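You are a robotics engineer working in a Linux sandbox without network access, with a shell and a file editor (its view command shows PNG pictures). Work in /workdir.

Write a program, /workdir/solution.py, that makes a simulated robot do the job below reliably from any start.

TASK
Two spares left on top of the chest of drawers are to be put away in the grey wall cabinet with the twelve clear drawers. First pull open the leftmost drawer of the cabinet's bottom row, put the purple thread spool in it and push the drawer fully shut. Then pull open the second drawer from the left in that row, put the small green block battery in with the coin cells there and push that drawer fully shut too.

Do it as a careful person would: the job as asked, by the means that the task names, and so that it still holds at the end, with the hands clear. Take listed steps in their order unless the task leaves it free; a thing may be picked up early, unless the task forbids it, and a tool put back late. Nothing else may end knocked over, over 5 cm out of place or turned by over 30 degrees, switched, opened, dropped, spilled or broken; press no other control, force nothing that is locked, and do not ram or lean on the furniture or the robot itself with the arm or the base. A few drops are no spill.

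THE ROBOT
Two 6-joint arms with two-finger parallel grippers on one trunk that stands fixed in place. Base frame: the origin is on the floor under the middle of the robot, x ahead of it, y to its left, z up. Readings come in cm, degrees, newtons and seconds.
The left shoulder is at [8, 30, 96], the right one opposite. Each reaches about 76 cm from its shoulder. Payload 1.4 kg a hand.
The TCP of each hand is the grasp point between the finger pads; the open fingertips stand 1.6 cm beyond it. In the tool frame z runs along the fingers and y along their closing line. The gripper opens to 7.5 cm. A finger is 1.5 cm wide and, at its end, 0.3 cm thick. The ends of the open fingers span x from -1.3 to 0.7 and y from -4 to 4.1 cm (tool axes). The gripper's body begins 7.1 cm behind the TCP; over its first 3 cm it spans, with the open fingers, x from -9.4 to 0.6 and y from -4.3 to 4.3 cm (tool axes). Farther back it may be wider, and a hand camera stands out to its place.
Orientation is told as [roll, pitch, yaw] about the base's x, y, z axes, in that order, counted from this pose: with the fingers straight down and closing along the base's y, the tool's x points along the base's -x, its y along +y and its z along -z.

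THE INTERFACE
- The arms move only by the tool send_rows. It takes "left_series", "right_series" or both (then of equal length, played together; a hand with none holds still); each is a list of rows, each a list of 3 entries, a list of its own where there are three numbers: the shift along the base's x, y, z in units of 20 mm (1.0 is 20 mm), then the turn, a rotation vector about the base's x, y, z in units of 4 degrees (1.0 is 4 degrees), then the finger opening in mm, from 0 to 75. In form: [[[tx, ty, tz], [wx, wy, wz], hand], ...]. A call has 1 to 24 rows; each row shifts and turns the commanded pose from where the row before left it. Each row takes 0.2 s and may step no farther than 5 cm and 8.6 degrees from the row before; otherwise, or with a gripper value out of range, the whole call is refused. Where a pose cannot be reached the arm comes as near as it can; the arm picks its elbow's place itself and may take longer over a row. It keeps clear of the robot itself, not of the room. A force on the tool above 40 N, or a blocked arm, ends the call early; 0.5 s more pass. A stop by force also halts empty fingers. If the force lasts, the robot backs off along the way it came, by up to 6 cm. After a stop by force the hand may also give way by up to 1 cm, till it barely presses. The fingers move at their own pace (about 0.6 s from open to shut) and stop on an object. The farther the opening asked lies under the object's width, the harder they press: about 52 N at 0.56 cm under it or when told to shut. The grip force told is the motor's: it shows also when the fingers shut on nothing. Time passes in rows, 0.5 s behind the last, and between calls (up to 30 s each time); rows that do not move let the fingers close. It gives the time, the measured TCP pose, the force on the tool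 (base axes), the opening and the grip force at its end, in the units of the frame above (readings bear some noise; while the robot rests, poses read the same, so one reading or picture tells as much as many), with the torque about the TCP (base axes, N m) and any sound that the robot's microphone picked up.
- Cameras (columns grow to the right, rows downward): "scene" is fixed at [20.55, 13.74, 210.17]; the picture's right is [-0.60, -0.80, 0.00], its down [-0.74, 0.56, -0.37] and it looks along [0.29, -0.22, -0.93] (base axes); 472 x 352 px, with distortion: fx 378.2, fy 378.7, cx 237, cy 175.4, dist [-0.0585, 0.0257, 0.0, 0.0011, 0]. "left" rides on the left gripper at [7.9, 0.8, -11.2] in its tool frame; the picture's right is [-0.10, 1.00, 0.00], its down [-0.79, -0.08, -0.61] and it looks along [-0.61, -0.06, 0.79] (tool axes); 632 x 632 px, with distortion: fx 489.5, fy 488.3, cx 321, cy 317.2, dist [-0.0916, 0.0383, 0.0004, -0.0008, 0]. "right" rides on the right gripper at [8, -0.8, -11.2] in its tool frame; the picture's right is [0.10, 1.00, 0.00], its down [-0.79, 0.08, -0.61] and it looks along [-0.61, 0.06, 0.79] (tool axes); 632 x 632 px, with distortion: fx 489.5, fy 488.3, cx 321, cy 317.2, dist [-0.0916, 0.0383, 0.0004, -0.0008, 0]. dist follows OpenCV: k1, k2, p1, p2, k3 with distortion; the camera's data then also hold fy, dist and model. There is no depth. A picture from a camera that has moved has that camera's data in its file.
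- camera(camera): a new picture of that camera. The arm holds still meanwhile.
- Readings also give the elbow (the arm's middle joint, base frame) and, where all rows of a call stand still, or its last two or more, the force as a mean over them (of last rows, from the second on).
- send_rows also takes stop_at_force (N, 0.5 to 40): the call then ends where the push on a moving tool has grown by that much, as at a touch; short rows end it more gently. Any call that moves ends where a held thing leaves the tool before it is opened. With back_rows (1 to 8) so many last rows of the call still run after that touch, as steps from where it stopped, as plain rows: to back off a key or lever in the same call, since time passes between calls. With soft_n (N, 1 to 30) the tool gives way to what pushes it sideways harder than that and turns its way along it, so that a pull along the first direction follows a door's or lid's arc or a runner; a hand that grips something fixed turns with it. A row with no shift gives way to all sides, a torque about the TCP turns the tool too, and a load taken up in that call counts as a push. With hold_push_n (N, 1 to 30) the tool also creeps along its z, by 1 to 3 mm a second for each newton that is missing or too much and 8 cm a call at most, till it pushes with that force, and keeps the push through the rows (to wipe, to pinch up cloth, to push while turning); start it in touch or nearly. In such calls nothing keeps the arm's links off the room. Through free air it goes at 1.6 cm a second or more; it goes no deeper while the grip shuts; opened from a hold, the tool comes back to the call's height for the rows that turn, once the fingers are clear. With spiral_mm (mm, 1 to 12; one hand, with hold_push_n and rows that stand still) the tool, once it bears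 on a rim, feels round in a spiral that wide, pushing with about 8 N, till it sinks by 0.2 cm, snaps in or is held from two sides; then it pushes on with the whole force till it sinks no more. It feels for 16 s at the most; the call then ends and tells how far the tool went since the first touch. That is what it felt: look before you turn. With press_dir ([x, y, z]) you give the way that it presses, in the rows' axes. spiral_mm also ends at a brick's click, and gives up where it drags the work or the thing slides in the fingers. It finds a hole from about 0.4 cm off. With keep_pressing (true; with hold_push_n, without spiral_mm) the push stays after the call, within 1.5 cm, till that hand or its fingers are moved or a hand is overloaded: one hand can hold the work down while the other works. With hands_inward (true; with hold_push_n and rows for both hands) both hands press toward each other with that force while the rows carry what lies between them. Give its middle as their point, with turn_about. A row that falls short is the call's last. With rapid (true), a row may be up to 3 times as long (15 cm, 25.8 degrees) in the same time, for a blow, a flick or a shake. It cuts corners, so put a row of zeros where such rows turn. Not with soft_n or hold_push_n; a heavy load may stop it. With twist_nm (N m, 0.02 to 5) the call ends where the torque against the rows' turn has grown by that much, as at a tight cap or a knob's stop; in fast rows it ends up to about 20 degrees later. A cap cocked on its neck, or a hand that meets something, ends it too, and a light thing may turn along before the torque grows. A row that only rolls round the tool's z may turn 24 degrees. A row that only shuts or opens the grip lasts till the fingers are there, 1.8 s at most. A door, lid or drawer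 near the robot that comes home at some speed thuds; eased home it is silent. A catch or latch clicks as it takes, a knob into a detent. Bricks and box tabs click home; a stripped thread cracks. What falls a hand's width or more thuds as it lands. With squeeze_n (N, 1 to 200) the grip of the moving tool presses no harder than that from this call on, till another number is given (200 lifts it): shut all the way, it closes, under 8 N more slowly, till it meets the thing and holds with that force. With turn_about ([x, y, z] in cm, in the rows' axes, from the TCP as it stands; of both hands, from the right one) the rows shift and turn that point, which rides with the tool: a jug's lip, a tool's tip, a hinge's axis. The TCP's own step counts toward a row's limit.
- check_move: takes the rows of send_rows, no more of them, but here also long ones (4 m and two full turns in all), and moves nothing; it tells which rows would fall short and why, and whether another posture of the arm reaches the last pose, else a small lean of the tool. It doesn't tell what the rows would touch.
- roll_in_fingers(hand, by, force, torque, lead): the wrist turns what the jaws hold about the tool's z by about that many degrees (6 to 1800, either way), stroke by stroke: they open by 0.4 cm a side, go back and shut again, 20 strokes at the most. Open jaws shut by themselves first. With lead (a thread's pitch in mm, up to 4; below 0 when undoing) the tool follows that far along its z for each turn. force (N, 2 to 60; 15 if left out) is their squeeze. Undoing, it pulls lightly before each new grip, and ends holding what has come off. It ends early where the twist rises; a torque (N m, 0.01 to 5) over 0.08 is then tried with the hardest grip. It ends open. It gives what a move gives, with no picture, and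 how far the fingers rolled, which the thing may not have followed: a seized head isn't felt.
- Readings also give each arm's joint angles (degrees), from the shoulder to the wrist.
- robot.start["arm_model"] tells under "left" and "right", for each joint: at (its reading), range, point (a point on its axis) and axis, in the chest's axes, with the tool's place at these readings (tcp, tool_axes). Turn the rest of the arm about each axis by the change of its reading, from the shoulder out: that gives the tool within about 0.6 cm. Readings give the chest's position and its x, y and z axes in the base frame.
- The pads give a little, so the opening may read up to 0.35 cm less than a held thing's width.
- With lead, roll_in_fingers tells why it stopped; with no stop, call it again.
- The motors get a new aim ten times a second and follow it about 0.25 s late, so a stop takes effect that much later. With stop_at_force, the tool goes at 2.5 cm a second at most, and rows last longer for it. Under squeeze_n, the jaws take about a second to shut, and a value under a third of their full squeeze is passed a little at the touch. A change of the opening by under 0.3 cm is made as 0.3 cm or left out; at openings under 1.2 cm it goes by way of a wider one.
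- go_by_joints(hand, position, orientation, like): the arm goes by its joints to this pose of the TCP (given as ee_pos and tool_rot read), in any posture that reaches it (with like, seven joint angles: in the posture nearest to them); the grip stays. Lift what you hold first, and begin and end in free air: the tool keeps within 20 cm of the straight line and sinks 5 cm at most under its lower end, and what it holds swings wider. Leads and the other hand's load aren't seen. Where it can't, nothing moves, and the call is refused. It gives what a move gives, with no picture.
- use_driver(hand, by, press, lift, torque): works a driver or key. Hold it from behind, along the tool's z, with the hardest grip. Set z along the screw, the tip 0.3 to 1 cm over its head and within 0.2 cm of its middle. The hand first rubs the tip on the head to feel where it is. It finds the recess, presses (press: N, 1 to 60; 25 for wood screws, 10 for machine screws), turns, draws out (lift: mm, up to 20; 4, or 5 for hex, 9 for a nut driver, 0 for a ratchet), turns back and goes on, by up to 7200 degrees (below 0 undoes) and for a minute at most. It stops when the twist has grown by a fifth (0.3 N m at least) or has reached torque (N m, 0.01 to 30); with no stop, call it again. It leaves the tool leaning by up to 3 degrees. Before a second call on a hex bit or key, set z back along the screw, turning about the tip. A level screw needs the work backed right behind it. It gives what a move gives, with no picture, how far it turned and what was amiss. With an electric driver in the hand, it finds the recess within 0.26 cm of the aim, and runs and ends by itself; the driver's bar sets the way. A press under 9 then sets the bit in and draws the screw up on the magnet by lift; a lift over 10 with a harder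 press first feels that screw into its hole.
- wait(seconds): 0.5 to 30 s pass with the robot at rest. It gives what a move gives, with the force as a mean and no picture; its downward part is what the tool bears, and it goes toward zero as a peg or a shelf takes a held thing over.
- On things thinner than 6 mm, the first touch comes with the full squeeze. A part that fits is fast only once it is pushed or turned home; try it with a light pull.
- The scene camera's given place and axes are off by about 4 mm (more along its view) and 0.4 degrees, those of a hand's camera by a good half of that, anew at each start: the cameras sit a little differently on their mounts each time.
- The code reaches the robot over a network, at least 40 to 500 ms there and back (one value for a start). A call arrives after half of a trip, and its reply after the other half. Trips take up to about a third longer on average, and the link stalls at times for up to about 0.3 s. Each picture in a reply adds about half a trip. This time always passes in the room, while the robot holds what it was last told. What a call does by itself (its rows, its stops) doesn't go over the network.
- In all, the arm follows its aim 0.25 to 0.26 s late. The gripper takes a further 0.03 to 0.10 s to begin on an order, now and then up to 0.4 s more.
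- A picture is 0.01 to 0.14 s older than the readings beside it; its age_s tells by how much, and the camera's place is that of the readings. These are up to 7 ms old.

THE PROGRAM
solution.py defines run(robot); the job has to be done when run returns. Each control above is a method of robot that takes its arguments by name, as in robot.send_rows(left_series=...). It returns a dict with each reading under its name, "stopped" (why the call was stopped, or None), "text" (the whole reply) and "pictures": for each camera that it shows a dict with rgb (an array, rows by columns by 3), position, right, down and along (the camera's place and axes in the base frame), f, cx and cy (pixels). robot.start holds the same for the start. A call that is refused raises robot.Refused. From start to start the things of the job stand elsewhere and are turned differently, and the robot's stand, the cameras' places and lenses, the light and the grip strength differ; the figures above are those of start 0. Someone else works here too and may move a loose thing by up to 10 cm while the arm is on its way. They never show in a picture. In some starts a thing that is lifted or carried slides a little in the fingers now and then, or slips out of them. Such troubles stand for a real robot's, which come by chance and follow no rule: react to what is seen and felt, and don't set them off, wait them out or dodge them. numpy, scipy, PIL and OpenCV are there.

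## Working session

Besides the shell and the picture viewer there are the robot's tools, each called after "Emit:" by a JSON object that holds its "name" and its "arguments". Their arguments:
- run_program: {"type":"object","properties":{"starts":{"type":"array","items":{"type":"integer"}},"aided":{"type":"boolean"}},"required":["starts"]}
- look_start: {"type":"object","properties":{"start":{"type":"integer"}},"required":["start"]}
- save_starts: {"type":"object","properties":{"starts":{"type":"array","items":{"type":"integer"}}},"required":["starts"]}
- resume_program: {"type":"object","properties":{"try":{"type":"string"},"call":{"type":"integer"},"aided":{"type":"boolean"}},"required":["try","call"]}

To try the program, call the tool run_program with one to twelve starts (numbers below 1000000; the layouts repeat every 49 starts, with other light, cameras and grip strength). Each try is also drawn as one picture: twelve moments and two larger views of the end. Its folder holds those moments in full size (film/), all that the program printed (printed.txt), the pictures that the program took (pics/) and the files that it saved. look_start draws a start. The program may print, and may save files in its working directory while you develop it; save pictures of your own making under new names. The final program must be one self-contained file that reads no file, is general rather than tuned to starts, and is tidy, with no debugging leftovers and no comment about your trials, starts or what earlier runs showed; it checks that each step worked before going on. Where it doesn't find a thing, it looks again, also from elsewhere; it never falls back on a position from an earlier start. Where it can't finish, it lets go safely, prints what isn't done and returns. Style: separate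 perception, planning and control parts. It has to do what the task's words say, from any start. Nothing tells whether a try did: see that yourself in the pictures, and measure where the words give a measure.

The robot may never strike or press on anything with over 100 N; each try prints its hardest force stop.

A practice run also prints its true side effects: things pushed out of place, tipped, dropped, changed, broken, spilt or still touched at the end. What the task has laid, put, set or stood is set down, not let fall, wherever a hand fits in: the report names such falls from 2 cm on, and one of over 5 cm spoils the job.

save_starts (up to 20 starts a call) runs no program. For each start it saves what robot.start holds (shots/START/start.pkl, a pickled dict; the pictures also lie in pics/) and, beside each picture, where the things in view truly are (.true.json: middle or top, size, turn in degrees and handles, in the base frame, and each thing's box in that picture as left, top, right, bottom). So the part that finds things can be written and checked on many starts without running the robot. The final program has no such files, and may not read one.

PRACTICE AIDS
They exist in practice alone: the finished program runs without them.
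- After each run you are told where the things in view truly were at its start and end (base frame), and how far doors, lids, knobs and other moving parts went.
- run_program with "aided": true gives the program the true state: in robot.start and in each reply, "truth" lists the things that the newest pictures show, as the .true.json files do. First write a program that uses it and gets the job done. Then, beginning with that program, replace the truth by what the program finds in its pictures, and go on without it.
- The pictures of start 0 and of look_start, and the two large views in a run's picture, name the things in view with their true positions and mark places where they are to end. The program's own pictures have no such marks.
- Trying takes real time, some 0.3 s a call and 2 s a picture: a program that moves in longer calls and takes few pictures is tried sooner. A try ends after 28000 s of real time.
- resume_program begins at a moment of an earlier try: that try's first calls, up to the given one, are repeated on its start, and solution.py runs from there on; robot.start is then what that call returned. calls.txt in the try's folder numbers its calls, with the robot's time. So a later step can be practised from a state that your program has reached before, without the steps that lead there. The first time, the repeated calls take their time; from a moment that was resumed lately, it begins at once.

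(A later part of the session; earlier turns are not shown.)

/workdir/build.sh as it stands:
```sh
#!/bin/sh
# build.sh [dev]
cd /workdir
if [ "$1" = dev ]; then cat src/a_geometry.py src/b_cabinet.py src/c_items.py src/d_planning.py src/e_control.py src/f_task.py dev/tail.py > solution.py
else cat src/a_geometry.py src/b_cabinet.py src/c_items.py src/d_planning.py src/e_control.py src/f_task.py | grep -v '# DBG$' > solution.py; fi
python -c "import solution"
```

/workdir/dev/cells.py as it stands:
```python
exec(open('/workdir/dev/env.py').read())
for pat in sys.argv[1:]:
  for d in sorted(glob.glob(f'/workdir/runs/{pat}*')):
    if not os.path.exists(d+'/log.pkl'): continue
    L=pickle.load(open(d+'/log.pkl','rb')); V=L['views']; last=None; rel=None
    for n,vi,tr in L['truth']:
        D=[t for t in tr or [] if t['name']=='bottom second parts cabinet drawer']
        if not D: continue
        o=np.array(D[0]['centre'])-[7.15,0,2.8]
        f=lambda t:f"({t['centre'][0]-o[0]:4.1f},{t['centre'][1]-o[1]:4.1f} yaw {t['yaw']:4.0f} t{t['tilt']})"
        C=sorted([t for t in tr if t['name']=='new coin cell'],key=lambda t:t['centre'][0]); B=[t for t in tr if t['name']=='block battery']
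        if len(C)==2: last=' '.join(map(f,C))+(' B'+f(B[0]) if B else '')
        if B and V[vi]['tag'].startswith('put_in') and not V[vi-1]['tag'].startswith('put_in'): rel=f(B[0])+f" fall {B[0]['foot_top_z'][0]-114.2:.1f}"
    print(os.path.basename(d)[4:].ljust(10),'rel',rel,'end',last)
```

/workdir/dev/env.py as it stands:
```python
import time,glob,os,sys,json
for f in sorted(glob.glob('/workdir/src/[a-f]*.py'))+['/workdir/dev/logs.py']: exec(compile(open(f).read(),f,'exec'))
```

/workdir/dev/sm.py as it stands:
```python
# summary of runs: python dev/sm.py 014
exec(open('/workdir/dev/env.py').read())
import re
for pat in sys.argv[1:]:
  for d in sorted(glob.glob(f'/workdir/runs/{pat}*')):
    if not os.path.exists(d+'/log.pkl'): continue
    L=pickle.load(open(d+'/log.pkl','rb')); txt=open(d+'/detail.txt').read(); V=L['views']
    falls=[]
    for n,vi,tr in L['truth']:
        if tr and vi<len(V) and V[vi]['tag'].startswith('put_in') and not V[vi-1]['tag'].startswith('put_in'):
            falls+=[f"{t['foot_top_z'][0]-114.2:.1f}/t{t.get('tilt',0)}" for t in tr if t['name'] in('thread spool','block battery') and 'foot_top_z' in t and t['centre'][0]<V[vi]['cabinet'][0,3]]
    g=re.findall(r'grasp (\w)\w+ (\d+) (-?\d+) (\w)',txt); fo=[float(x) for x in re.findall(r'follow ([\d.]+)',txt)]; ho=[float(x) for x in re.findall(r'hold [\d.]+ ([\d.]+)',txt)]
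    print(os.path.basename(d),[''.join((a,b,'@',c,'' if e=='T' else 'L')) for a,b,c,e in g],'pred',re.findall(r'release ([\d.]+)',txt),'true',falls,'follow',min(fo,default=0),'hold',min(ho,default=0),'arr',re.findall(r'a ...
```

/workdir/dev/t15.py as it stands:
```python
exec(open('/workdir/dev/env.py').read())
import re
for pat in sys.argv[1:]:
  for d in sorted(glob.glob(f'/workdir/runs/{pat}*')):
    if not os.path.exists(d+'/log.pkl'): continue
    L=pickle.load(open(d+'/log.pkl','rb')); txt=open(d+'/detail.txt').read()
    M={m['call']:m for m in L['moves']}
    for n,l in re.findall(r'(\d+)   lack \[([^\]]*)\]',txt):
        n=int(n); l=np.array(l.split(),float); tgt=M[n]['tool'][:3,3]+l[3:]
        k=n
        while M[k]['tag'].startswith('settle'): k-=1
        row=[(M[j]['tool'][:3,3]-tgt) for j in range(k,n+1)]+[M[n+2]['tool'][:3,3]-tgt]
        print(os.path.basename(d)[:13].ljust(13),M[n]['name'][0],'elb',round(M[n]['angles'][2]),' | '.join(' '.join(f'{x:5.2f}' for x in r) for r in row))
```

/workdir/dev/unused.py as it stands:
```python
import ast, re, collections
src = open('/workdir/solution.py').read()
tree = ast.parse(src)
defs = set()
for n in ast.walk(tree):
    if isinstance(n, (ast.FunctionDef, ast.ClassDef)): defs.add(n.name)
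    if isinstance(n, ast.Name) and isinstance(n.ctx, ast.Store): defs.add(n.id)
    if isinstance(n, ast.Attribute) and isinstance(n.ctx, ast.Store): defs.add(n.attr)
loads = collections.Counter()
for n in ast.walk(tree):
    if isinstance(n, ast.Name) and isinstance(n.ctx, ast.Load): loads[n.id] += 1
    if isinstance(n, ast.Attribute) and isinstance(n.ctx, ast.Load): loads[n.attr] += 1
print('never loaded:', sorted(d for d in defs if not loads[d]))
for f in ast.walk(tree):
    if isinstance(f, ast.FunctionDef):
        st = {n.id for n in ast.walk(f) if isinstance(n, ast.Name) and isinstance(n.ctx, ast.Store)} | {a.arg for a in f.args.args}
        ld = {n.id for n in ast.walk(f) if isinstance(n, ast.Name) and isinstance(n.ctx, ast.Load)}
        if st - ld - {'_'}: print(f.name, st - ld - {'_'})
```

Emit:
{"name": "run_program", "arguments": {"starts": [1961,1965,1969,1975,1983,1995], "aided": true}}

```text
start 1961: the program ran to its end; ended at 225 s after 140 calls; force stops 0; side effects: none; picture: runs/025_start1961/film.png
truly, at the start (base frame, cm): bottom left parts cabinet drawer middle [72.3, 1.6, 117.0], slid to 0.0 (shut 0.0, open 12.5); thread spool middle [49.7, 21.8, 88.1], turned -178.0 degrees; bottom second parts cabinet drawer middle [72.3, -8.1, 117.0], slid to 0.0 (shut 0.0, open 12.5); block battery middle [43.2, -3.7, 88.4], turned 54.0 degrees; used battery box middle [49.1, -19.0, 90.0], turned -84.0 degrees; steel parts dish middle [57.1, -40.0, 88.1], turned -90.0 degrees; flux remover bottle middle [60.8, 12.0, 97.2], turned -70.0 degrees; flux remover bottle trigger middle [59.8, 14.9, 104.0], turned to -0.0 degrees (shut 0.0, open 20.0); top chest drawer middle [51.4, -13.0, 69.1], slid to 0.0 (shut 0.0, open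 34.3); measuring jug middle [63.0, 57.0, 82.2], turned 30.0 degrees; ultrasonic bath lid middle [19.8, 61.0, 85.1], turned to -0.0 degrees (shut 0.0, open 105.0); ultrasonic bath middle [18.0, 61.0, 79.8], turned -90.0 degrees; water bottle middle [65.8, -5.0, 96.6], turned -90.0 degrees
truly, at the end (base frame, cm): bottom left parts cabinet drawer middle [72.3, 1.6, 117.0], slid to -0.0 (shut 0.0, open 12.5); thread spool middle [76.2, 1.8, 116.3], turned -167.0 degrees; bottom left parts cabinet drawer inside top [72.5, 1.6, 114.2], turned -90.0 degrees; bottom second parts cabinet drawer middle [72.3, -8.1, 117.0], slid to -0.0 (shut 0.0, open 12.5); block battery middle [77.4, -8.2, 116.6], turned 0.0 degrees; used battery box middle [49.1, -19.0, 90.0], turned -84.0 degrees; flux remover bottle trigger middle [59.8, 14.9, 104.0], turned to -0.0 degrees (shut 0.0, open 20.0); steel parts dish middle [57.1, -40.0, 88.1], turned -90.0 degrees; ultrasonic bath lid middle [19.8, 61.0, 85.1], turned to -0.0 degrees (shut 0.0, open 105.0); flux remover bottle middle [60.8, 12.0, 97.2], turned -70.0 degrees; ultrasonic bath middle [18.0, 61.0, 79.8], turned -90.0 degrees; sensor cover middle [72.5, -27.6, 114.3], turned 0.0 degrees; bottom right parts cabinet drawer middle [72.3, -27.5, 117.0], slid to 0.0 (shut 0.0, open 12.5)
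truly, parts that move: bottom left parts cabinet drawer slides from 0 (shut) to 125 (open) mm: 0 at the start, 0 to 124.8 on the way, -0 at the end; bottom second parts cabinet drawer slides from 0 (shut) to 125 (open) mm: 0 at the start, 0 to 124.8 on the way, -0 at the end; flux remover bottle trigger turns from 0 (shut) to 20 (open) degrees: -0 at the start, -0 to -0 on the way, -0 at the end; top chest drawer slides from 0 (shut) to 343 (open) mm: 0 at the start, 0 to 0 on the way, 0 at the end; ultrasonic bath lid turns from 0 (shut) to 105 (open) degrees: -0 at the start, -0 to -0 on the way, -0 at the end; bottom right parts cabinet drawer slides from 0 (shut) to 125 (open) mm: 0 at the start, 0 to 0 on the way, 0 at the end; bottom third parts cabinet drawer slides from 0 (shut) to 125 (open) mm: 0 at the start, 0 to 0 on the way, 0 at the end; middle left parts cabinet drawer slides from 0 (shut) to 125 (open) mm: 0 at the start, 0 to 0 on the way, 0 at the end
calls 140 robot time 225.2 cpu 17.9

start 1965: the program ran to its end; ended at 253 s after 132 calls; force stops 0; side effects: none; picture: runs/025_start1965/film.png
truly, at the start (base frame, cm): bottom left parts cabinet drawer middle [72.3, 6.5, 117.0], slid to 0.0 (shut 0.0, open 12.5); thread spool middle [41.3, 17.7, 88.1], turned 8.0 degrees; bottom second parts cabinet drawer middle [72.3, -3.2, 117.0], slid to 0.0 (shut 0.0, open 12.5); block battery middle [41.4, 3.2, 88.4], turned 152.0 degrees; used battery box middle [41.2, -14.0, 90.0], turned -84.0 degrees; steel parts dish middle [49.2, -35.0, 88.1], turned -90.0 degrees; flux remover bottle middle [60.8, 17.0, 97.2], turned -70.0 degrees; flux remover bottle trigger middle [59.8, 19.9, 104.0], turned to -0.0 degrees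 (shut 0.0, open 20.0); top chest drawer middle [51.4, -8.0, 69.1], slid to 0.0 (shut 0.0, open 34.3); measuring jug middle [63.0, 62.0, 82.2], turned 30.0 degrees; water bottle middle [65.8, 0.0, 96.6], turned -90.0 degrees; lid middle [65.8, 0.0, 107.0], turned -90.0 degrees
truly, at the end (base frame, cm): bottom left parts cabinet drawer middle [72.3, 6.5, 117.0], slid to -0.0 (shut 0.0, open 12.5); bottom second parts cabinet drawer middle [72.3, -3.2, 117.0], slid to -0.0 (shut 0.0, open 12.5); block battery middle [76.9, -4.9, 115.0], turned 136.0 degrees; used battery box middle [41.2, -14.0, 90.0], turned -84.0 degrees; steel parts dish middle [49.2, -35.0, 88.1], turned -90.0 degrees; flux remover bottle trigger middle [59.8, 19.9, 104.0], turned to -0.0 degrees (shut 0.0, open 20.0); flux remover bottle middle [60.8, 17.0, 97.2], turned -70.0 degrees
truly, parts that move: bottom left parts cabinet drawer slides from 0 (shut) to 125 (open) mm: 0 at the start, 0 to 124.8 on the way, -0 at the end; bottom second parts cabinet drawer slides from 0 (shut) to 125 (open) mm: 0 at the start, 0 to 124.8 on the way, -0 at the end; flux remover bottle trigger turns from 0 (shut) to 20 (open) degrees: -0 at the start, -0 to -0 on the way, -0 at the end; top chest drawer slides from 0 (shut) to 343 (open) mm: 0 at the start, 0 to 0 on the way, 0 at the end; bottom right parts cabinet drawer slides from 0 (shut) to 125 (open) mm: 0 at the start, 0 to 0 on the way, 0 at the end; middle left parts cabinet drawer slides from 0 (shut) to 125 (open) mm: 0 at the start, 0 to 0 on the way, 0 at the end; middle second parts cabinet drawer slides from 0 (shut) to 125 (open) mm: 0 at the start, 0 to 0 on the way, 0 at the end; bottom third parts cabinet drawer slides from 0 (shut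) to 125 (open) mm: 0 at the start, 0 to 0 on the way, 0 at the end
calls 132 robot time 253.0 cpu 17.1

start 1969: the program ran to its end; ended at 259 s after 143 calls; force stops 0; side effects: none; picture: runs/025_start1969/film.png
truly, at the start (base frame, cm): bottom left parts cabinet drawer middle [72.3, 1.6, 117.0], slid to 0.0 (shut 0.0, open 12.5); thread spool middle [45.7, 19.4, 88.1], turned -87.0 degrees; bottom second parts cabinet drawer middle [72.3, -8.1, 117.0], slid to 0.0 (shut 0.0, open 12.5); block battery middle [46.7, -4.5, 88.4], turned -26.0 degrees; steel parts dish middle [49.1, -40.0, 88.1], turned -90.0 degrees; used battery box middle [41.1, -19.0, 90.0], turned -84.0 degrees; flux remover bottle middle [60.8, 12.0, 97.2], turned -70.0 degrees; flux remover bottle trigger middle [59.8, 14.9, 104.0], turned to -0.0 degrees (shut 0.0, open 20.0); measuring jug middle [63.0, 57.0, 82.2], turned 30.0 degrees; top chest drawer middle [51.4, -13.0, 69.1], slid to 0.0 (shut 0.0, open 34.3); water bottle middle [65.8, -5.0, 96.6], turned -90.0 degrees
truly, at the end (base frame, cm): bottom left parts cabinet drawer middle [72.3, 1.6, 117.0], slid to -0.0 (shut 0.0, open 12.5); thread spool middle [76.4, 0.3, 115.6], turned -94.0 degrees; bottom left parts cabinet drawer inside top [72.5, 1.6, 114.2], turned -90.0 degrees; bottom second parts cabinet drawer middle [72.3, -8.1, 117.0], slid to -0.0 (shut 0.0, open 12.5); block battery middle [76.9, -6.7, 115.0], turned 15.0 degrees; bottom second parts cabinet drawer inside top [72.5, -8.1, 114.2], turned -90.0 degrees; used battery box middle [41.1, -19.0, 90.0], turned -84.0 degrees; steel parts dish middle [49.1, -40.0, 88.1], turned -90.0 degrees; flux remover bottle trigger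 middle [59.8, 14.9, 104.0], turned to -0.0 degrees (shut 0.0, open 20.0); flux remover bottle middle [60.8, 12.0, 97.2], turned -70.0 degrees
truly, parts that move: bottom left parts cabinet drawer slides from 0 (shut) to 125 (open) mm: 0 at the start, 0 to 124.8 on the way, -0 at the end; bottom second parts cabinet drawer slides from 0 (shut) to 125 (open) mm: 0 at the start, 0 to 124.8 on the way, -0 at the end; flux remover bottle trigger turns from 0 (shut) to 20 (open) degrees: -0 at the start, -0 to -0 on the way, -0 at the end; top chest drawer slides from 0 (shut) to 343 (open) mm: 0 at the start, 0 to 0 on the way, 0 at the end; bottom right parts cabinet drawer slides from 0 (shut) to 125 (open) mm: 0 at the start, 0 to 0 on the way, 0 at the end; middle left parts cabinet drawer slides from 0 (shut) to 125 (open) mm: 0 at the start, 0 to 0 on the way, 0 at the end; bottom third parts cabinet drawer slides from 0 (shut) to 125 (open) mm: 0 at the start, 0 to 0 on the way, 0 at the end; middle second parts cabinet drawer slides from 0 (shut) to 125 (open) mm: 0 at the start, 0 to 0 on the way, 0 at the end
calls 143 robot time 259.0 cpu 16.6

start 1975: the program ran to its end; ended at 257 s after 137 calls; force stops 0; side effects: none; picture: runs/025_start1975/film.png
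truly, at the start (base frame, cm): bottom left parts cabinet drawer middle [72.3, 11.6, 117.0], slid to 0.0 (shut 0.0, open 12.5); thread spool middle [48.9, 19.7, 88.1], turned -7.0 degrees; bottom second parts cabinet drawer middle [72.3, 1.9, 117.0], slid to 0.0 (shut 0.0, open 12.5); block battery middle [38.9, 7.7, 88.4], turned 12.0 degrees; steel parts dish middle [57.0, -30.0, 88.1], turned -90.0 degrees; used battery box middle [49.0, -9.0, 90.0], turned -84.0 degrees; flux remover bottle middle [60.8, 22.0, 97.2], turned -70.0 degrees; flux remover bottle trigger middle [59.8, 24.9, 104.0], turned to -0.0 degrees (shut 0.0, open 20.0); top chest drawer middle [51.4, -3.0, 69.1], slid to 0.0 (shut 0.0, open 34.3); water bottle middle [65.8, 5.0, 96.6], turned -90.0 degrees; lid middle [65.8, 5.0, 107.0], turned -90.0 degrees; measuring jug middle [63.0, 67.0, 82.2], turned 30.0 degrees; bottom right parts cabinet drawer middle [72.3, -17.5, 117.0], slid to 0.0 (shut 0.0, open 12.5)
truly, at the end (base frame, cm): bottom left parts cabinet drawer middle [72.3, 11.6, 117.0], slid to -0.0 (shut 0.0, open 12.5); thread spool middle [76.8, 12.1, 116.3], turned 16.0 degrees; bottom second parts cabinet drawer middle [72.3, 1.9, 117.0], slid to 0.0 (shut 0.0, open 12.5); block battery middle [72.9, 1.6, 116.0], turned -160.0 degrees; bottom second parts cabinet drawer inside top [72.4, 1.9, 114.2], turned -90.0 degrees; flux remover bottle trigger middle [59.8, 24.9, 104.0], turned to -0.0 degrees (shut 0.0, open 20.0); steel parts dish middle [57.0, -30.0, 88.1], turned -90.0 degrees; used battery box middle [49.0, -9.0, 90.0], turned -84.0 degrees; flux remover bottle middle [60.8, 22.0, 97.2], turned -70.0 degrees
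truly, parts that move: bottom left parts cabinet drawer slides from 0 (shut) to 125 (open) mm: 0 at the start, 0 to 124.8 on the way, -0 at the end; bottom second parts cabinet drawer slides from 0 (shut) to 125 (open) mm: 0 at the start, 0 to 124.8 on the way, 0 at the end; flux remover bottle trigger turns from 0 (shut) to 20 (open) degrees: -0 at the start, -0 to -0 on the way, -0 at the end; top chest drawer slides from 0 (shut) to 343 (open) mm: 0 at the start, 0 to 0 on the way, 0 at the end; bottom right parts cabinet drawer slides from 0 (shut) to 125 (open) mm: 0 at the start, 0 to 0 on the way, 0 at the end; bottom third parts cabinet drawer slides from 0 (shut) to 125 (open) mm: 0 at the start, 0 to 0 on the way, 0 at the end; middle right parts cabinet drawer slides from 0 (shut) to 125 (open) mm: 0 at the start, 0 to 0 on the way, 0 at the end; middle left parts cabinet drawer slides from 0 (shut) to 125 (open) mm: 0 at the start, 0 to 0 on the way, 0 at the end
calls 137 robot time 256.5 cpu 17.8

start 1983: the program ran to its end; ended at 228 s after 140 calls; force stops 0; side effects: none; picture: runs/025_start1983/film.png
truly, at the start (base frame, cm): bottom left parts cabinet drawer middle [72.3, 1.6, 117.0], slid to 0.0 (shut 0.0, open 12.5); thread spool middle [50.6, 17.9, 88.1], turned -4.0 degrees; bottom second parts cabinet drawer middle [72.3, -8.1, 117.0], slid to 0.0 (shut 0.0, open 12.5); block battery middle [40.5, -4.7, 88.4], turned -62.0 degrees; steel parts dish middle [51.4, -40.0, 88.1], turned -90.0 degrees; used battery box middle [43.4, -19.0, 90.0], turned -84.0 degrees; flux remover bottle middle [60.8, 12.0, 97.2], turned -70.0 degrees; flux remover bottle trigger middle [59.8, 14.9, 104.0], turned to -0.0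 degrees (shut 0.0, open 20.0); measuring jug middle [63.0, 57.0, 82.2], turned 30.0 degrees; top chest drawer middle [51.4, -13.0, 69.1], slid to 0.0 (shut 0.0, open 34.3); water bottle middle [65.8, -5.0, 96.6], turned -90.0 degrees
truly, at the end (base frame, cm): bottom left parts cabinet drawer middle [72.3, 1.6, 117.0], slid to -0.0 (shut 0.0, open 12.5); thread spool middle [77.0, -0.2, 115.6], turned 83.0 degrees; bottom left parts cabinet drawer inside top [72.5, 1.6, 114.2], turned -90.0 degrees; bottom second parts cabinet drawer middle [72.3, -8.1, 117.0], slid to -0.0 (shut 0.0, open 12.5); used battery box middle [43.4, -19.0, 90.0], turned -84.0 degrees; steel parts dish middle [51.4, -40.0, 88.1], turned -90.0 degrees; flux remover bottle trigger middle [59.8, 14.9, 104.0], turned to -0.0 degrees (shut 0.0, open 20.0); flux remover bottle middle [60.8, 12.0, 97.2], turned -70.0 degrees
truly, parts that move: bottom left parts cabinet drawer slides from 0 (shut) to 125 (open) mm: 0 at the start, 0 to 124.8 on the way, -0 at the end; bottom second parts cabinet drawer slides from 0 (shut) to 125 (open) mm: 0 at the start, 0 to 124.8 on the way, -0 at the end; flux remover bottle trigger turns from 0 (shut) to 20 (open) degrees: -0 at the start, -0 to -0 on the way, -0 at the end; top chest drawer slides from 0 (shut) to 343 (open) mm: 0 at the start, 0 to 0 on the way, 0 at the end; bottom right parts cabinet drawer slides from 0 (shut) to 125 (open) mm: 0 at the start, 0 to 0 on the way, 0 at the end; middle left parts cabinet drawer slides from 0 (shut) to 125 (open) mm: 0 at the start, 0 to 0 on the way, 0 at the end; middle second parts cabinet drawer slides from 0 (shut) to 125 (open) mm: 0 at the start, 0 to 0 on the way, 0 at the end; top left parts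 cabinet drawer slides from 0 (shut) to 125 (open) mm: 0 at the start, 0 to 0 on the way, 0 at the end
calls 140 robot time 228.2 cpu 18.7

start 1995: the program ran to its end; ended at 222 s after 136 calls; force stops 0; side effects: none; picture: runs/025_start1995/film.png
truly, at the start (base frame, cm): bottom left parts cabinet drawer middle [67.3, 6.5, 117.0], slid to 0.0 (shut 0.0, open 12.5); thread spool middle [53.4, 7.6, 88.1], turned -130.0 degrees; bottom second parts cabinet drawer middle [67.3, -3.2, 117.0], slid to 0.0 (shut 0.0, open 12.5); block battery middle [41.4, 3.2, 88.4], turned -133.0 degrees; steel parts dish middle [51.8, -35.0, 88.1], turned -90.0 degrees; used battery box middle [43.8, -14.0, 90.0], turned -84.0 degrees; flux remover bottle middle [55.8, 17.0, 97.2], turned -70.0 degrees; flux remover bottle trigger middle [54.8, 19.9, 104.0], turned to -0.0 degrees (shut 0.0, open 20.0); top chest drawer middle [46.4, -8.0, 69.1], slid to 0.0 (shut 0.0, open 34.3); water bottle middle [60.8, 0.0, 96.6], turned -90.0 degrees; bottom right parts cabinet drawer middle [67.3, -22.5, 117.0], slid to 0.0 (shut 0.0, open 12.5); lid middle [60.8, 0.0, 107.0], turned -90.0 degrees; bottom third parts cabinet drawer middle [67.3, -12.8, 117.0], slid to 0.0 (shut 0.0, open 12.5)
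truly, at the end (base frame, cm): bottom left parts cabinet drawer middle [67.3, 6.5, 117.0], slid to -0.0 (shut 0.0, open 12.5); thread spool middle [72.0, 6.4, 115.6], turned -93.0 degrees; bottom left parts cabinet drawer inside top [67.5, 6.5, 114.2], turned -90.0 degrees; bottom second parts cabinet drawer middle [67.3, -3.2, 117.0], slid to -0.0 (shut 0.0, open 12.5); bottom second parts cabinet drawer inside top [67.5, -3.2, 114.2], turned -90.0 degrees; flux remover bottle trigger middle [54.8, 19.9, 104.0], turned to -0.0 degrees (shut 0.0, open 20.0); used battery box middle [43.8, -14.0, 90.0], turned -84.0 degrees; steel parts dish middle [51.8, -35.0, 88.1], turned -90.0 degrees; flux remover bottle middle [55.8, 17.0, 97.2], turned -70.0 degrees; bottom right parts cabinet drawer middle [67.3, -22.5, 117.0], slid to 0.0 (shut 0.0, open 12.5); valve cap middle [64.4, 8.0, 114.8], turned -90.0 degrees
truly, parts that move: bottom left parts cabinet drawer slides from 0 (shut) to 125 (open) mm: 0 at the start, 0 to 124.8 on the way, -0 at the end; bottom second parts cabinet drawer slides from 0 (shut) to 125 (open) mm: 0 at the start, 0 to 124.8 on the way, -0 at the end; flux remover bottle trigger turns from 0 (shut) to 20 (open) degrees: -0 at the start, -0 to -0 on the way, -0 at the end; top chest drawer slides from 0 (shut) to 343 (open) mm: 0 at the start, 0 to 0 on the way, 0 at the end; bottom right parts cabinet drawer slides from 0 (shut) to 125 (open) mm: 0 at the start, 0 to 0 on the way, 0 at the end; bottom third parts cabinet drawer slides from 0 (shut) to 125 (open) mm: 0 at the start, 0 to 0 on the way, 0 at the end; middle left parts cabinet drawer slides from 0 (shut) to 125 (open) mm: 0 at the start, 0 to 0 on the way, 0 at the end; middle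 right parts cabinet drawer slides from 0 (shut) to 125 (open) mm: 0 at the start, 0 to 0 on the way, 0 at the end
calls 136 robot time 222.0 cpu 19.3
```

```bash
cd /workdir; python dev/sm.py 025; python dev/t15.py 025; python dev/disp.py 025 2>&1 | tail -12; python dev/cells.py 025 2>&1 | tail -12; grep -h trouble runs/025*/detail.txt
```

```text
025_start1961 ['l25@-11', 'r44@51'] pred ['4.01', '2.4'] true ['3.3/t18', '-28.2/t0', '1.9/t29'] follow 0.8 hold 0.88 arr ['489', '320'] shut ['0.31 T', '-0.01 T'] F 15
025_start1965 ['l25@-19', 'l30@-40'] pred ['3.55', '4.2'] true ['3.7/t16', '-28.2/t0', '4.2/t27'] follow 0.72 hold 0.7 arr ['493', '393'] shut ['0.1 T', '0.23 T'] F 14
025_start1969 ['l25@-13', 'r36@-18'] pred ['4.01', '3.21'] true ['3.9/t18', '-28.2/t0', '3.1/t29'] follow 0.74 hold 0.86 arr ['309', '317'] shut ['0.25 T', '0.0 T'] F 21
025_start1975 ['l25@-14', 'l44@7'] pred ['3.16', '3.78'] true ['2.6/t10', '-28.2/t0', '3.8/t39'] follow 0.74 hold 0.6 arr ['442', '331'] shut ['0.05 T', '0.22 T'] F 14
025_start1983 ['l25@-15', 'r54@28'] pred ['3.83', '3.61'] true ['3.8/t20', '-28.2/t0', '3.5/t41'] follow 0.72 hold 0.82 arr ['283', '307'] shut ['0.31 T', '0.36 T'] F 14
025_start1995 ['l25@-5', 'r36@48'] pred ['2.77', '2.03'] true ['2.5/t8', '-28.2/t0', '2.2/t21'] follow 0.77 hold 0.9 arr ['323', '345'] shut ['0.18 T', '0.18 T'] F 14
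025_start1961 l elb 31  0.05 -0.04  0.64 | -0.01  0.06 -0.39 |  0.01 -0.01 -0.59
025_start1961 r elb 36  0.01 -0.04 -0.51 |  0.26  0.07 -0.75
025_start1965 l elb 23  0.24 -0.12  0.27 |  0.41 -0.18  0.17
025_start1965 l elb 27  0.08 -0.12 -0.06 |  0.10 -0.25 -0.08
025_start1969 l elb 32  0.03  0.06  0.17 |  0.06  0.04  0.18
025_start1969 r elb 34 -0.14 -0.31  0.49 |  0.10  0.09  0.09 |  0.09  0.09  0.10
025_start1975 l elb 33  0.01  0.23 -0.41 | -0.00  0.07 -0.37
025_start1975 l elb 28  0.01  0.09  0.00 | -0.07  0.10 -0.08
025_start1983 l elb 35  0.01  0.09  0.11 | -0.03  0.09  0.09
025_start1983 r elb 32  0.01  0.04 -0.14 |  0.03 -0.00  0.14
025_start1995 l elb 34  0.06 -0.04 -0.20 |  0.35 -0.07 -0.19
025_start1995 r elb 31 -0.13 -0.06  0.07 | -0.18 -0.04  0.07
025_start1961   cap drop  0.0 (at 10.8 t0  ) shut  0.1 (at 11.1 t0  ) tilt 0      | cell drop  0.1 (at 11.7 t0  ) shut  0.7 (at 12.3 t0  ) tilt 0     
025_start1965   cap drop  0.1 (at 10.7 t0  ) shut  0.3 (at 10.9 t0  ) tilt 0      | cell drop  0.2 (at 10.5 t90 ) shut  0.8 (at 11.8 t90 ) tilt 11    
025_start1969   cap drop  0.1 (at 10.7 t90 ) shut  0.5 (at 11.3 t90 ) tilt 0      | cell drop  0.0 (at 11.4 t90 ) shut  0.4 (at 11.8 t90 ) tilt 0     
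025_start1975   cap drop  0.1 (at 11.1 t0  ) shut  0.4 (at 11.7 t0  ) tilt 0      | cell drop  1.7 (at  7.2 t91 ) shut  1.4 (at  7.8 t91 ) tilt 0     
025_start1983   cap drop  0.0 (at 11.3 t90 ) shut  0.5 (at 11.9 t90 ) tilt 0      | cell drop  2.4 (at  9.9 t90 ) shut  2.8 (at 10.4 t90 ) tilt 0     
025_start1995   cap drop  0.1 (at 11.9 t90 ) shut  0.1 (at 11.9 t90 ) tilt 0      | cell drop  0.1 (at 11.1 t0  ) shut  0.3 (at 11.4 t0  ) tilt 0     
start1961  rel (10.0,-0.2 yaw    1 t29) fall 1.9 end ( 5.0,-0.3 yaw  -91 t0) ( 9.2,-0.2 yaw  -60 t0) B(12.3,-0.1 yaw    0 t0)
start1965  rel (10.5, 0.7 yaw  144 t27) fall 4.2 end ( 5.2,-0.2 yaw  -91 t0) ( 8.7, 0.0 yaw  -64 t0) B(11.8,-1.7 yaw  136 t90)
start1969  rel (10.1,-0.3 yaw    0 t29) fall 3.1 end ( 4.7,-0.3 yaw  -90 t0) ( 8.8,-0.2 yaw  -60 t0) B(11.8, 1.4 yaw   15 t90)
start1975  rel ( 9.9,-0.2 yaw    0 t39) fall 3.8 end ( 2.9,-0.3 yaw  -91 t0) ( 8.9,-0.1 yaw  -61 t0) B( 7.8,-0.3 yaw -162 t91)
start1983  rel ( 9.5,-0.1 yaw  -90 t41) fall 3.5 end ( 5.1,-0.3 yaw  -91 t0) (10.0, 2.1 yaw  -62 t0) B(10.5,-2.5 yaw  -13 t90)
start1995  rel (10.4,-0.1 yaw -180 t21) fall 2.2 end ( 4.6,-0.2 yaw  -91 t0) ( 8.8,-0.1 yaw  -62 t0) B(11.4,-0.2 yaw -175 t0)
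```

```bash
cd /workdir; cp -r src old/src_v8; ./build.sh; python dev/unused.py; awk 'length>110' solution.py; grep -n "print(\|open(\|truth\|DBG\|pickle" solution.py; wc -l solution.py; cat src/a_geometry.py src/b_cabinet.py
```

```text
never loaded: ['_', '__init__', 'run']
1461:    def open(self):
1719:        print(f"Not done: {what}, because {failure}.")
1740:            print(f"Not done: putting the {errand.shape.name} into the {errand.drawer}.")
1741 solution.py
"""Puts a thread spool and a block battery away in two drawers of a wall cabinet.

Perception fits models of the fingers, the cabinet and the spares to the hands' pictures.
Planning chooses free ways, grasps and the way into a drawer. Control carries the steps out,
checks each of them and tries it again if it did not work. Lengths are in cm, angles in degrees.
"""

from collections import Counter, namedtuple

import cv2
import numpy as np
from scipy import ndimage
from scipy.spatial.transform import Rotation


# ======================================================================================
# Geometry: poses (4 x 4, cm), cameras and the arms' kinematics
# ======================================================================================

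FINGERS_DOWN = np.diag([-1.0, 1.0, -1.0])
UP = np.array([0.0, 0.0, 1.0])


def pose(position=(0, 0, 0), rotation=None):
    T = np.eye(4)
    T[:3, 3] = position
    if rotation is not None:
        T[:3, :3] = rotation
    return T


def inverse(T):
    return pose(-T[:3, :3].T @ T[:3, 3], T[:3, :3].T)


def apply(T, points):
    return np.asarray(points, float) @ T[:3, :3].T + T[:3, 3]


def shifted(T, shift):
    return pose(T[:3, 3] + shift, T[:3, :3])


def turn(vector):
    """The rotation matrix of a rotation vector in degrees."""
    return cv2.Rodrigues(np.radians(np.asarray(vector, float)))[0]


def turn_of(R):
    return Rotation.from_matrix(R).as_rotvec(degrees=True)


def unit(v):
    return np.asarray(v, float) / np.linalg.norm(v)


def wrap(angle, period=360.0):
    return (angle + period / 2) % period - period / 2


def aim(dip, heading=0.0, roll=0.0):
    """Tool axes with the fingers `dip` degrees under the level, rolled about themselves."""
    return turn([0, 0, heading]) @ turn([0, dip - 90, 0]) @ FINGERS_DOWN @ turn([0, 0, roll])


def between(A, B, share):
    R = turn(share * turn_of(B[:3, :3] @ A[:3, :3].T)) @ A[:3, :3]
    return pose(A[:3, 3] + share * (B[:3, 3] - A[:3, 3]), R)


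def apart(A, B):
    """The distance (cm) and the angle (degrees) between two poses."""
    return (np.linalg.norm(B[:3, 3] - A[:3, 3]),
            np.linalg.norm(turn_of(B[:3, :3] @ A[:3, :3].T)))


def line_of_poses(A, B, step, step_turn):
    distance, angle = apart(A, B)
    n = int(max(1, np.ceil(distance / step), np.ceil(angle / step_turn)))
    return [between(A, B, (i + 1) / n) for i in range(n)]


class View:
    """A picture with its lens and the pose of its camera."""

    def __init__(self, picture):
        self.rgb = np.ascontiguousarray(picture["rgb"], np.uint8)
        self.focal = np.array([picture["f"], picture.get("fy", picture["f"])], float)
        self.centre = np.array([picture["cx"], picture["cy"]], float)
        self.dist = np.array(picture.get("dist", np.zeros(5)), float)
        axes = np.column_stack([picture["right"], picture["down"], picture["along"]])
        self.told = pose(picture["position"], Rotation.from_matrix(axes).as_matrix())
        self.pose = self.told
        self.free = np.ones(self.rgb.shape[:2], bool)
        self.soft = cv2.GaussianBlur(self.rgb.astype(np.float32), (0, 0), 0.7)
        self.log_grey = np.log(self.soft.mean(axis=2) + 6.0)

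    def project(self, points, camera=None):
        """Pixels of points; those behind or far beside the lens land outside the picture."""
        local = apply(inverse(self.pose if camera is None else camera), points)
        depth = np.maximum(local[..., 2], 1e-3)
        x, y = np.clip(local[..., 0] / depth, -2, 2), np.clip(local[..., 1] / depth, -2, 2)
        k1, k2, p1, p2, k3 = self.dist
        r2 = np.minimum(x * x + y * y, 1.5)
        radial = 1 + r2 * (k1 + r2 * (k2 + r2 * k3))
        u = x * radial + 2 * p1 * x * y + p2 * (r2 + 2 * x * x)
        v = y * radial + p1 * (r2 + 2 * y * y) + 2 * p2 * x * y
        return np.stack([u, v], -1) * self.focal + self.centre

    def rays(self, pixels):
        pixels = np.asarray(pixels, float)
        plain = ((pixels - self.centre) / self.focal).reshape(-1, 1, 2)
        xy = cv2.undistortPoints(plain, np.eye(3), self.dist)[:, 0]
        rays = np.column_stack([xy, np.ones(len(xy))]) @ self.pose[:3, :3].T
        rays /= np.linalg.norm(rays, axis=1, keepdims=True)
        return rays.reshape(pixels.shape[:-1] + (3,))

    def on_level(self, pixels, height):
        rays = self.rays(pixels)
        return self.pose[:3, 3] + rays * ((height - self.pose[2, 3]) / rays[..., 2:])

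    @staticmethod
    def sample(image, pixels):
        return ndimage.map_coordinates(image, [pixels[..., 1], pixels[..., 0]], order=1, mode="nearest")

    def shows(self, pixels):
        """Which pixels lie in the picture and are not behind the gripper."""
        rows, columns = self.free.shape
        u, v = np.rint(pixels[..., 0]).astype(int), np.rint(pixels[..., 1]).astype(int)
        inside = (u >= 1) & (u < columns - 1) & (v >= 1) & (v < rows - 1)
        return inside & self.free[np.clip(v, 0, rows - 1), np.clip(u, 0, columns - 1)]


class Kinematics:
    """One arm: a turntable, three pitch joints, a wrist yaw and a roll."""

    MOVING = [0, 1, 3, 4, 5, 6]

    def __init__(self, model, chest):
        pick = lambda key: np.array(model[key], float)[self.MOVING]
        self.at, self.range = pick("at"), pick("range")
        self.points = apply(chest, pick("point"))
        self.axes = np.array([unit(a) for a in pick("axis")]) @ chest[:3, :3].T
        tool_axes = Rotation.from_matrix(np.array(model["tool_axes"]).T).as_matrix()
        self.tool = chest @ pose(model["tcp"], tool_axes)
        self.side = -np.sign(self.axes[0, 2])
        tool, points, _ = self.forward([0, 0, 90, 0, 90, 0])
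        self.foot = points[0, :2]
        self.shoulder = np.array([points[1, 0] - points[0, 0], points[1, 2]])
        upper, fore = points[2] - points[1], points[3] - points[2]
        self.upper, self.fore = np.linalg.norm(upper), np.linalg.norm(fore)
        self.crook = np.degrees(np.arctan2(fore[2], fore[0]))
        self.neck = points[4, 0] - points[3, 0]
        self.wrist = apply(inverse(tool), [points[4, 0], points[3, 1], points[3, 2]])

    def forward(self, angles):
        """The tool's pose, with a point on each joint's axis and these axes."""
        T, points, axes = np.eye(4), [], []
        for point, axis, angle in zip(self.points, self.axes, np.asarray(angles) - self.at):
            points.append(apply(T, point))
            axes.append(T[:3, :3] @ axis)
            R = turn(axis * angle)
            T = T @ pose(point - R @ point, R)
        return T @ self.tool, np.array(points), np.array(axes)

    def bearing(self, point):
        return np.degrees(np.arctan2(point[1] - self.foot[1], point[0] - self.foot[0]))

    def solve(self, T, spare=0.5, margin=3.0):
        """Joint angles for a tool pose, or None if it lacks `spare` cm or `margin` degrees."""
        wrist = apply(T, self.wrist)
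        out = np.append(unit(wrist[:2] - self.foot), 0.0)
        across = np.cross(UP, out)
        z = T[:3, 2]
        neck = unit([z @ out, z[2]])
        reach = np.array([(wrist[:2] - self.foot) @ out[:2], wrist[2]])
        reach = reach - self.neck * neck - self.shoulder
        span = np.linalg.norm(reach)
        if not 8.0 < span < self.upper + self.fore - spare:
            return None
        lean = np.arccos((self.upper ** 2 + span ** 2 - self.fore ** 2) / (2 * self.upper * span))
        bend = np.arccos((span ** 2 - self.upper ** 2 - self.fore ** 2) / (2 * self.upper * self.fore))
        shoulder = np.degrees(np.arctan2(*reach) - lean)
        elbow = np.degrees(bend) + self.crook
        pitch = wrap(np.degrees(np.arctan2(*neck)) - shoulder - elbow)
        under = neck[1] * out - neck[0] * UP
        roll = np.degrees(np.arctan2(-T[:3, 1] @ under, T[:3, 0] @ under))
        angles = np.array([-self.side * np.degrees(np.arctan2(out[1], out[0])), shoulder, elbow, pitch,
                           90 + self.side * np.degrees(np.arcsin(z @ across)), -self.side * roll])
        inside = (angles > self.range[:, 0] + margin) & (angles < self.range[:, 1] - margin)
        return angles if inside.all() else None


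# ======================================================================================
# Perception: fitting a model's edges to a picture
# ======================================================================================

def nudged(T, change):
    """A pose turned about its origin by change[:3] degrees and shifted by change[3:] cm."""
    return pose(T[:3, 3] + change[3:], turn(change[:3]) @ T[:3, :3])


def change_between(A, B):
    return np.concatenate([turn_of(B[:3, :3] @ A[:3, :3].T), B[:3, 3] - A[:3, 3]])


def saturate(value, half):
    return value ** 2 / (value ** 2 + half ** 2)


def ramp(value, low, high):
    return np.clip((value - low) / (high - low), 0, 1)


def strongest_peaks(offsets, strengths, size, count=6):
    filled = np.nan_to_num(strengths)
    peaks = np.where(filled == ndimage.maximum_filter1d(filled, size, axis=1), filled, 0)
    order = np.argsort(-peaks, axis=1)[:, :count]
    return offsets[order], np.take_along_axis(peaks, order, 1)


def fit_to_peaks(places, worth, J, starts, away, slack, widths):
    """Finds pose changes under which each model point (a row of J) meets one of its peaks.

    The window in which peaks count narrows through `widths`. `away` is the present pose's
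    distance from the expected one and `slack` what is allowed of it. For each of the `starts`
    this gives the change, the points' offsets under it and their support."""
    prior = np.diag(1 / np.asarray(slack, float) ** 2)
    support = lambda guess, width: worth * np.exp(-0.5 * ((places - guess[..., None]) / width) ** 2)
    guess = starts
    for width in widths:
        votes = support(guess, width)
        chosen = places[np.arange(len(places)), votes.argmax(-1)]
        weights = votes.max(-1) / width ** 2
        normal = np.einsum("sn,ni,nj->sij", weights, J, J) + prior
        change = np.linalg.solve(normal, ((weights * chosen) @ J - prior @ away)[..., None])[..., 0]
        guess = change @ J.T
    return change, guess, support(guess, 1.7 * widths[-1]).max(-1)


class Edges:
    """Colour profiles across the outline of a model that has the pose T.

    offsets: how far out the samples lie (cm); step: the change of colour at each; inner and
    outer: the colours on its two sides; deep: the colour farther in; J: how the outline moves
    out with the pose."""

    def __init__(self, view, points, directions, T, reach):
        pixels = view.project(apply(T, points))
        along = view.project(apply(T, points + 0.05 * directions)) - pixels
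        along /= np.linalg.norm(along, axis=1, keepdims=True) + 1e-9
        out = along[:, ::-1] * [1, -1]
        out *= np.where(np.sum(out * (pixels - pixels.mean(0)), axis=1, keepdims=True) < 0, -1, 1)
        self.scale = view.focal[0] / max(apply(inverse(view.pose), T[:3, 3])[2], 5.0)
        n, depth = int(np.ceil(2 * reach * self.scale)) + 8, int(0.5 * self.scale) + 1
        steps = np.arange(-n - 2 * depth, n + 1) / 2
        line = pixels[:, None] + steps[None, :, None] * out[:, None]
        grid = line[:, :, None] + np.linspace(-0.12, 0.12, 4)[:, None] * self.scale * along[:, None, None]
        colour = np.stack([view.sample(view.soft[..., c], grid).mean(2) for c in range(3)], -1)
        self.deep = ndimage.uniform_filter1d(colour, depth, axis=1)[:, depth + 6:-depth - 10]
        colour, steps, line = colour[:, 2 * depth:], steps[2 * depth:], line[:, 2 * depth:]
        before, after = colour[:, 6:-10], colour[:, 10:-6]
        self.step = np.linalg.norm(before - after, axis=2) / (np.linalg.norm(before + after, axis=2) / 2 + 25)
        smooth = ndimage.uniform_filter1d(colour, 5, axis=1)
        self.inner, self.outer = smooth[:, 2:-14], smooth[:, 14:-2]
        self.offsets, self.shown = steps[8:-8] / self.scale, view.shows(line[:, 8:-8])
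        self.in_view = view.shows(pixels) & view.shows(pixels - 4 * out)
        moves = [view.project(apply(nudged(T, 0.01 * e), points)) - pixels for e in np.eye(6)]
        self.J = np.sum(np.array(moves) * out, axis=2).T / (0.01 * self.scale)


# ======================================================================================
# Perception: the robot's own fingers, which tell how a hand's camera sits on its mount
# Points are in the tool's frame, with y counted outward from the finger's inner face.
# ======================================================================================

FINGER_EDGES = np.array([[[0.8, 0.16, 1.3], [0.8, 0.64, -1.38], [0.8, 1.9, -4.4]],
                         [[0.2, -0.1, 1.55], [-1.29, -0.12, 0.04], [-4.08, 0.08, -3.0]]])
FINGER_HULL = np.array([[0.9, 0, 1.5], [0.9, 0.3, 1.5], [-0.4, 0, 1.6], [0.9, 0.9, -1.3], [-5.0, 0, -4.5],
                        [1.2, 0, -7.0], [1.2, 3.0, -6.0], [1.2, 3.0, -7.5], [-5.0, 0, -7.5]])
RAIL_HULL = np.array([[0.7, -9, -6.1], [0.7, 9, -6.1], [0.7, 9, -11], [0.7, -9, -11]])


def gripper_mask(view, tool, gap):
    """Which pixels of a hand's picture the gripper leaves free."""
    hidden = np.zeros(view.free.shape, np.uint8)
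    finger = FINGER_HULL + [0, gap / 2, 0]
    for part in (finger, finger * [1, -1, 1], RAIL_HULL):
        pixels = view.project(apply(tool, part)).astype(np.float32)
        cv2.fillConvexPoly(hidden, np.rint(cv2.convexHull(pixels)).astype(np.int32), 1)
    return cv2.dilate(hidden, np.ones((9, 9), np.uint8)) == 0


def finger_outline(gap):
    points, directions = [], []
    for side in ([1, 1, 1], [1, -1, 1]):
        for edge in (FINGER_EDGES + [0, gap / 2, 0]) * side:
            for a, b in zip(edge, edge[1:]):
                points += [a + share * (b - a) for share in np.linspace(0.12, 0.88, 8)]
                directions += [unit(b - a)] * 8
    return np.array(points), np.array(directions)


def mount_error(views):
    """Where the tool truly is in its supposed frame, from one hand's pictures; None if unclear."""
    T, slack = np.eye(4), [0.25] * 3 + [0.25] * 3
    for reach in (0.8, 0.3, 0.15):
        edges = [Edges(view, *finger_outline(view.gap), view.tool @ T, reach) for view in views]
        size = min(len(each.offsets) for each in edges)
        trim = lambda values: values[..., (values.shape[-1] - size) // 2:][..., :size]
        strength = np.mean([saturate(trim(each.step), 0.07) for each in edges], axis=0)
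        places, worth = strongest_peaks(trim(edges[0].offsets), strength, 7)
        J = edges[0].J @ np.kron(np.eye(2), views[0].tool[:3, :3])
        starts = np.array([[0, y, z] for y in (-1, 0, 1) for z in (-1, 0, 1)]) * reach / 2.5 @ J[:, 3:].T
        change, _, votes = fit_to_peaks(places, worth, J, starts, change_between(np.eye(4), T), slack,
                                        np.geomspace(reach / 4, 0.025, 8))
        best = votes.sum(1).argmax()
        T = nudged(T, change[best])
    return T if np.mean(votes[best] > 0.2) > 0.5 else None


# ======================================================================================
# Perception: the cabinet
# Its frame: the origin lies on the front, where the bottom left cell's lower left bars
# cross; x points into the cabinet, y to the left, z up.
# ======================================================================================

COLUMNS, ROWS = 4, 3
CELL_WIDTH, CELL_HEIGHT = 9.7, 9.73
BAR, OUTER_BAR = 0.45, 0.8


def bar_pieces():
    """Short pieces of the front's bars: middles, directions along and across, and widths."""
    pieces = []
    thick = (OUTER_BAR - BAR) / 2
    width = lambda edge: OUTER_BAR if edge else BAR
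    shares = (0.2, 0.5, 0.8)
    for j in range(COLUMNS + 1):
        edge = (j == 0) - (j == COLUMNS)
        for z in (CELL_HEIGHT * (k + s) for k in range(ROWS) for s in shares):
            pieces.append([0, edge * thick - CELL_WIDTH * j, z, 0, 0, 1, 0, 1, 0, width(edge)])
    for k in range(ROWS + 1):
        edge = k == ROWS
        for y in (-CELL_WIDTH * (j + s) for j in range(COLUMNS) for s in shares):
            pieces.append([0, y, edge * thick + CELL_HEIGHT * k, 0, 1, 0, 0, 0, 1, width(edge)])
    pieces = np.array(pieces)
    return pieces[:, :3], pieces[:, 3:6], pieces[:, 6:9], pieces[:, 9]


BAR_MIDDLES, BAR_ALONG, BAR_ACROSS, BAR_WIDTHS = bar_pieces()
PROFILE_STEP = 0.04


def across_profiles(view, camera, middles, along, across, offsets, length):
    """Brightness across short straight pieces, as logarithms; NaN where it can't be seen."""
    spread = np.linspace(-length / 2, length / 2, 7)
    points = (middles[:, None, None] + offsets[None, :, None, None] * across[:, None, None]
              + spread[None, None, :, None] * along[:, None, None])
    pixels = view.project(points, camera)
    profiles = view.sample(view.log_grey, pixels).mean(axis=2)
    return np.where(view.shows(pixels).all(axis=2), profiles, np.nan)


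def bar_strengths(view, camera, reach):
    """How much each piece's surroundings look like a bright bar, at offsets across it."""
    pad = int(0.7 / PROFILE_STEP)
    n = int(reach / PROFILE_STEP)
    offsets = np.arange(-n - pad, n + pad + 1) * PROFILE_STEP
    profiles = across_profiles(view, camera, BAR_MIDDLES, BAR_ALONG, BAR_ACROSS, offsets, 2.2)
    light = np.exp(profiles)
    slope = np.zeros_like(light)
    slope[:, 2:-2] = (light[:, 4:] - light[:, :-4]) / (light[:, 4:] + light[:, :-4]) * 2
    index = np.arange(pad, pad + 2 * n + 1)
    half = np.rint(BAR_WIDTHS / 2 / PROFILE_STEP).astype(int)[:, None]
    rise = np.take_along_axis(slope, index - half, 1)
    fall = -np.take_along_axis(slope, index + half, 1)
    y, z = BAR_MIDDLES[:, 1], BAR_MIDDLES[:, 2]
    rise = np.where(((y < -COLUMNS * CELL_WIDTH) | (z == 0))[:, None], np.abs(rise), rise)
    fall = np.where(((y > 0) | (z > ROWS * CELL_HEIGHT))[:, None], np.abs(fall), fall)
    return offsets[index], np.sqrt(np.maximum(rise, 0) * np.maximum(fall, 0))


def bar_sensitivity(camera):
    """How far each piece seems to move across itself for each unit of `nudged`."""
    def seeming(change):
        moved = nudged(camera, change)
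        rays = (BAR_MIDDLES - moved[:3, 3]) @ moved[:3, :3] @ camera[:3, :3].T
        hits = camera[:3, 3] - rays * (camera[0, 3] / rays[:, :1])
        return np.sum((hits - BAR_MIDDLES) * BAR_ACROSS, axis=1)
    return np.column_stack([seeming(0.01 * e) / 0.01 for e in np.eye(6)])


def match_bars(view, camera, expected, slack, reach, seeds, window):
    """One linearised fit of the bars: the camera, its score, the pieces found and those in view."""
    offsets, strengths = bar_strengths(view, camera, reach)
    places, peaks = strongest_peaks(offsets, strengths, 9)
    away = change_between(expected, camera)
    starts = np.array([BAR_ACROSS @ [0, y, z] for y in seeds for z in seeds])
    change, guess, votes = fit_to_peaks(places, saturate(peaks, 0.12), bar_sensitivity(camera), starts,
                                        away, slack, np.geomspace(window, 0.07, 10))
    index = np.clip(np.rint((guess - offsets[0]) / PROFILE_STEP).astype(int), 0, len(offsets) - 1)
    in_view = np.isfinite(strengths[np.arange(len(places)), index])
    scores = (votes - 0.25 * in_view).sum(1) - 0.25 * np.sum(((change + away) / slack) ** 2, axis=1)
    best = scores.argmax()
    return nudged(camera, change[best]), scores[best], votes[best] > 0.3, in_view[best]


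class CabinetFit:
    """Where a picture's camera stands in the cabinet's frame, found from the front's bars."""

    def __init__(self, view, expected, slack_turn, slack_shift, reach):
        slack = np.array([slack_turn] * 3 + [slack_shift] * 3)
        seeds = np.linspace(-1, 1, 2 * int(reach / 1.5) + 1) * (reach - 1.0) * (reach >= 1.5)
        camera = match_bars(view, expected, expected, slack, reach + 1.0, seeds, 0.7)[0]
        for near, window in ((1.2, 0.3), (0.5, 0.12), (0.4, 0.1)):
            camera, score, agree, in_view = match_bars(view, camera, expected, slack, near, [0.0], window)
        self.camera, self.score = camera, score
        self.count, self.share = agree.sum(), agree.sum() / max(in_view.sum(), 1)
        J = bar_sensitivity(camera)[agree]
        self.spread = np.linalg.inv(J.T @ J / 0.06 ** 2 + np.diag(1 / slack ** 2))
        upright = agree & (BAR_ACROSS[:, 1] == 1)
        self.lines = (len(set(BAR_MIDDLES[upright, 1])), len(set(BAR_MIDDLES[agree & ~upright, 2])))

    def sound(self):
        return self.count >= 9 and self.share >= 0.5 and min(self.lines) >= 2


def find_cabinet(view):
    """Searches the wall ahead for the cabinet. Gives the best fit, or None if it isn't sound.
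    The cells look alike, so the best fit also has to beat those that are a cell off."""
    def best_of(cameras):
        return max((CabinetFit(view, camera, 3, 3, 4) for camera in cameras), key=lambda fit: fit.score)

    best = best_of(shifted(view.pose, [-x, -y, -z])
                   for x in (58, 66) for y in range(-8, 27, 6) for z in (107, 113, 119))
    best = best_of(shifted(best.camera, [0, j * CELL_WIDTH, k * CELL_HEIGHT])
                   for j in (0, -1, 1) for k in (0, -1, 1))
    return best if best.sound() and best.count >= 40 else None


class Calibration:
    """The cabinet's pose and the offsets of the arms' joints, refined by each picture of it."""

    JOINTS = {"left": slice(4, 10), "right": slice(10, 16)}
    MODEL_ERROR = np.diag([0.35] * 3 + [0.15] * 3) ** 2

    def __init__(self):
        self.state = np.array([0.0] * 4 + [0, -0.4, 1.0, 0, 0, 0] * 2)
        self.spread = np.diag([3.0, 3, 3, 1] + [0.8, 0.8, 1.0, 1.5, 2, 3] * 2) ** 2
        self.known = False

    @property
    def cabinet(self):
        return pose(self.state[:3], turn([0, 0, self.state[3]]))

    def offsets(self, name):
        return self.state[self.JOINTS[name]]

    def begin(self, position):
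        self.state[:3], self.known = position, True

    def update(self, name, kinematics, view, fit):
        tool, points, axes = kinematics.forward(view.angles + self.offsets(name))
        camera = tool @ view.mount
        effect = lambda axis, point: np.append(axis, np.radians(np.cross(axis, camera[:3, 3] - point)))
        H = np.zeros((6, 16))
        H[3:, :3], H[:, 3] = -np.eye(3), -effect(UP, self.state[:3])
        H[:, self.JOINTS[name]] = np.column_stack(list(map(effect, axes, points)))
        gain = self.spread @ H.T @ np.linalg.inv(H @ self.spread @ H.T + fit.spread + self.MODEL_ERROR)
        self.state = self.state + gain @ change_between(camera, self.cabinet @ fit.camera)
        self.spread = (np.eye(16) - gain @ H) @ self.spread
```

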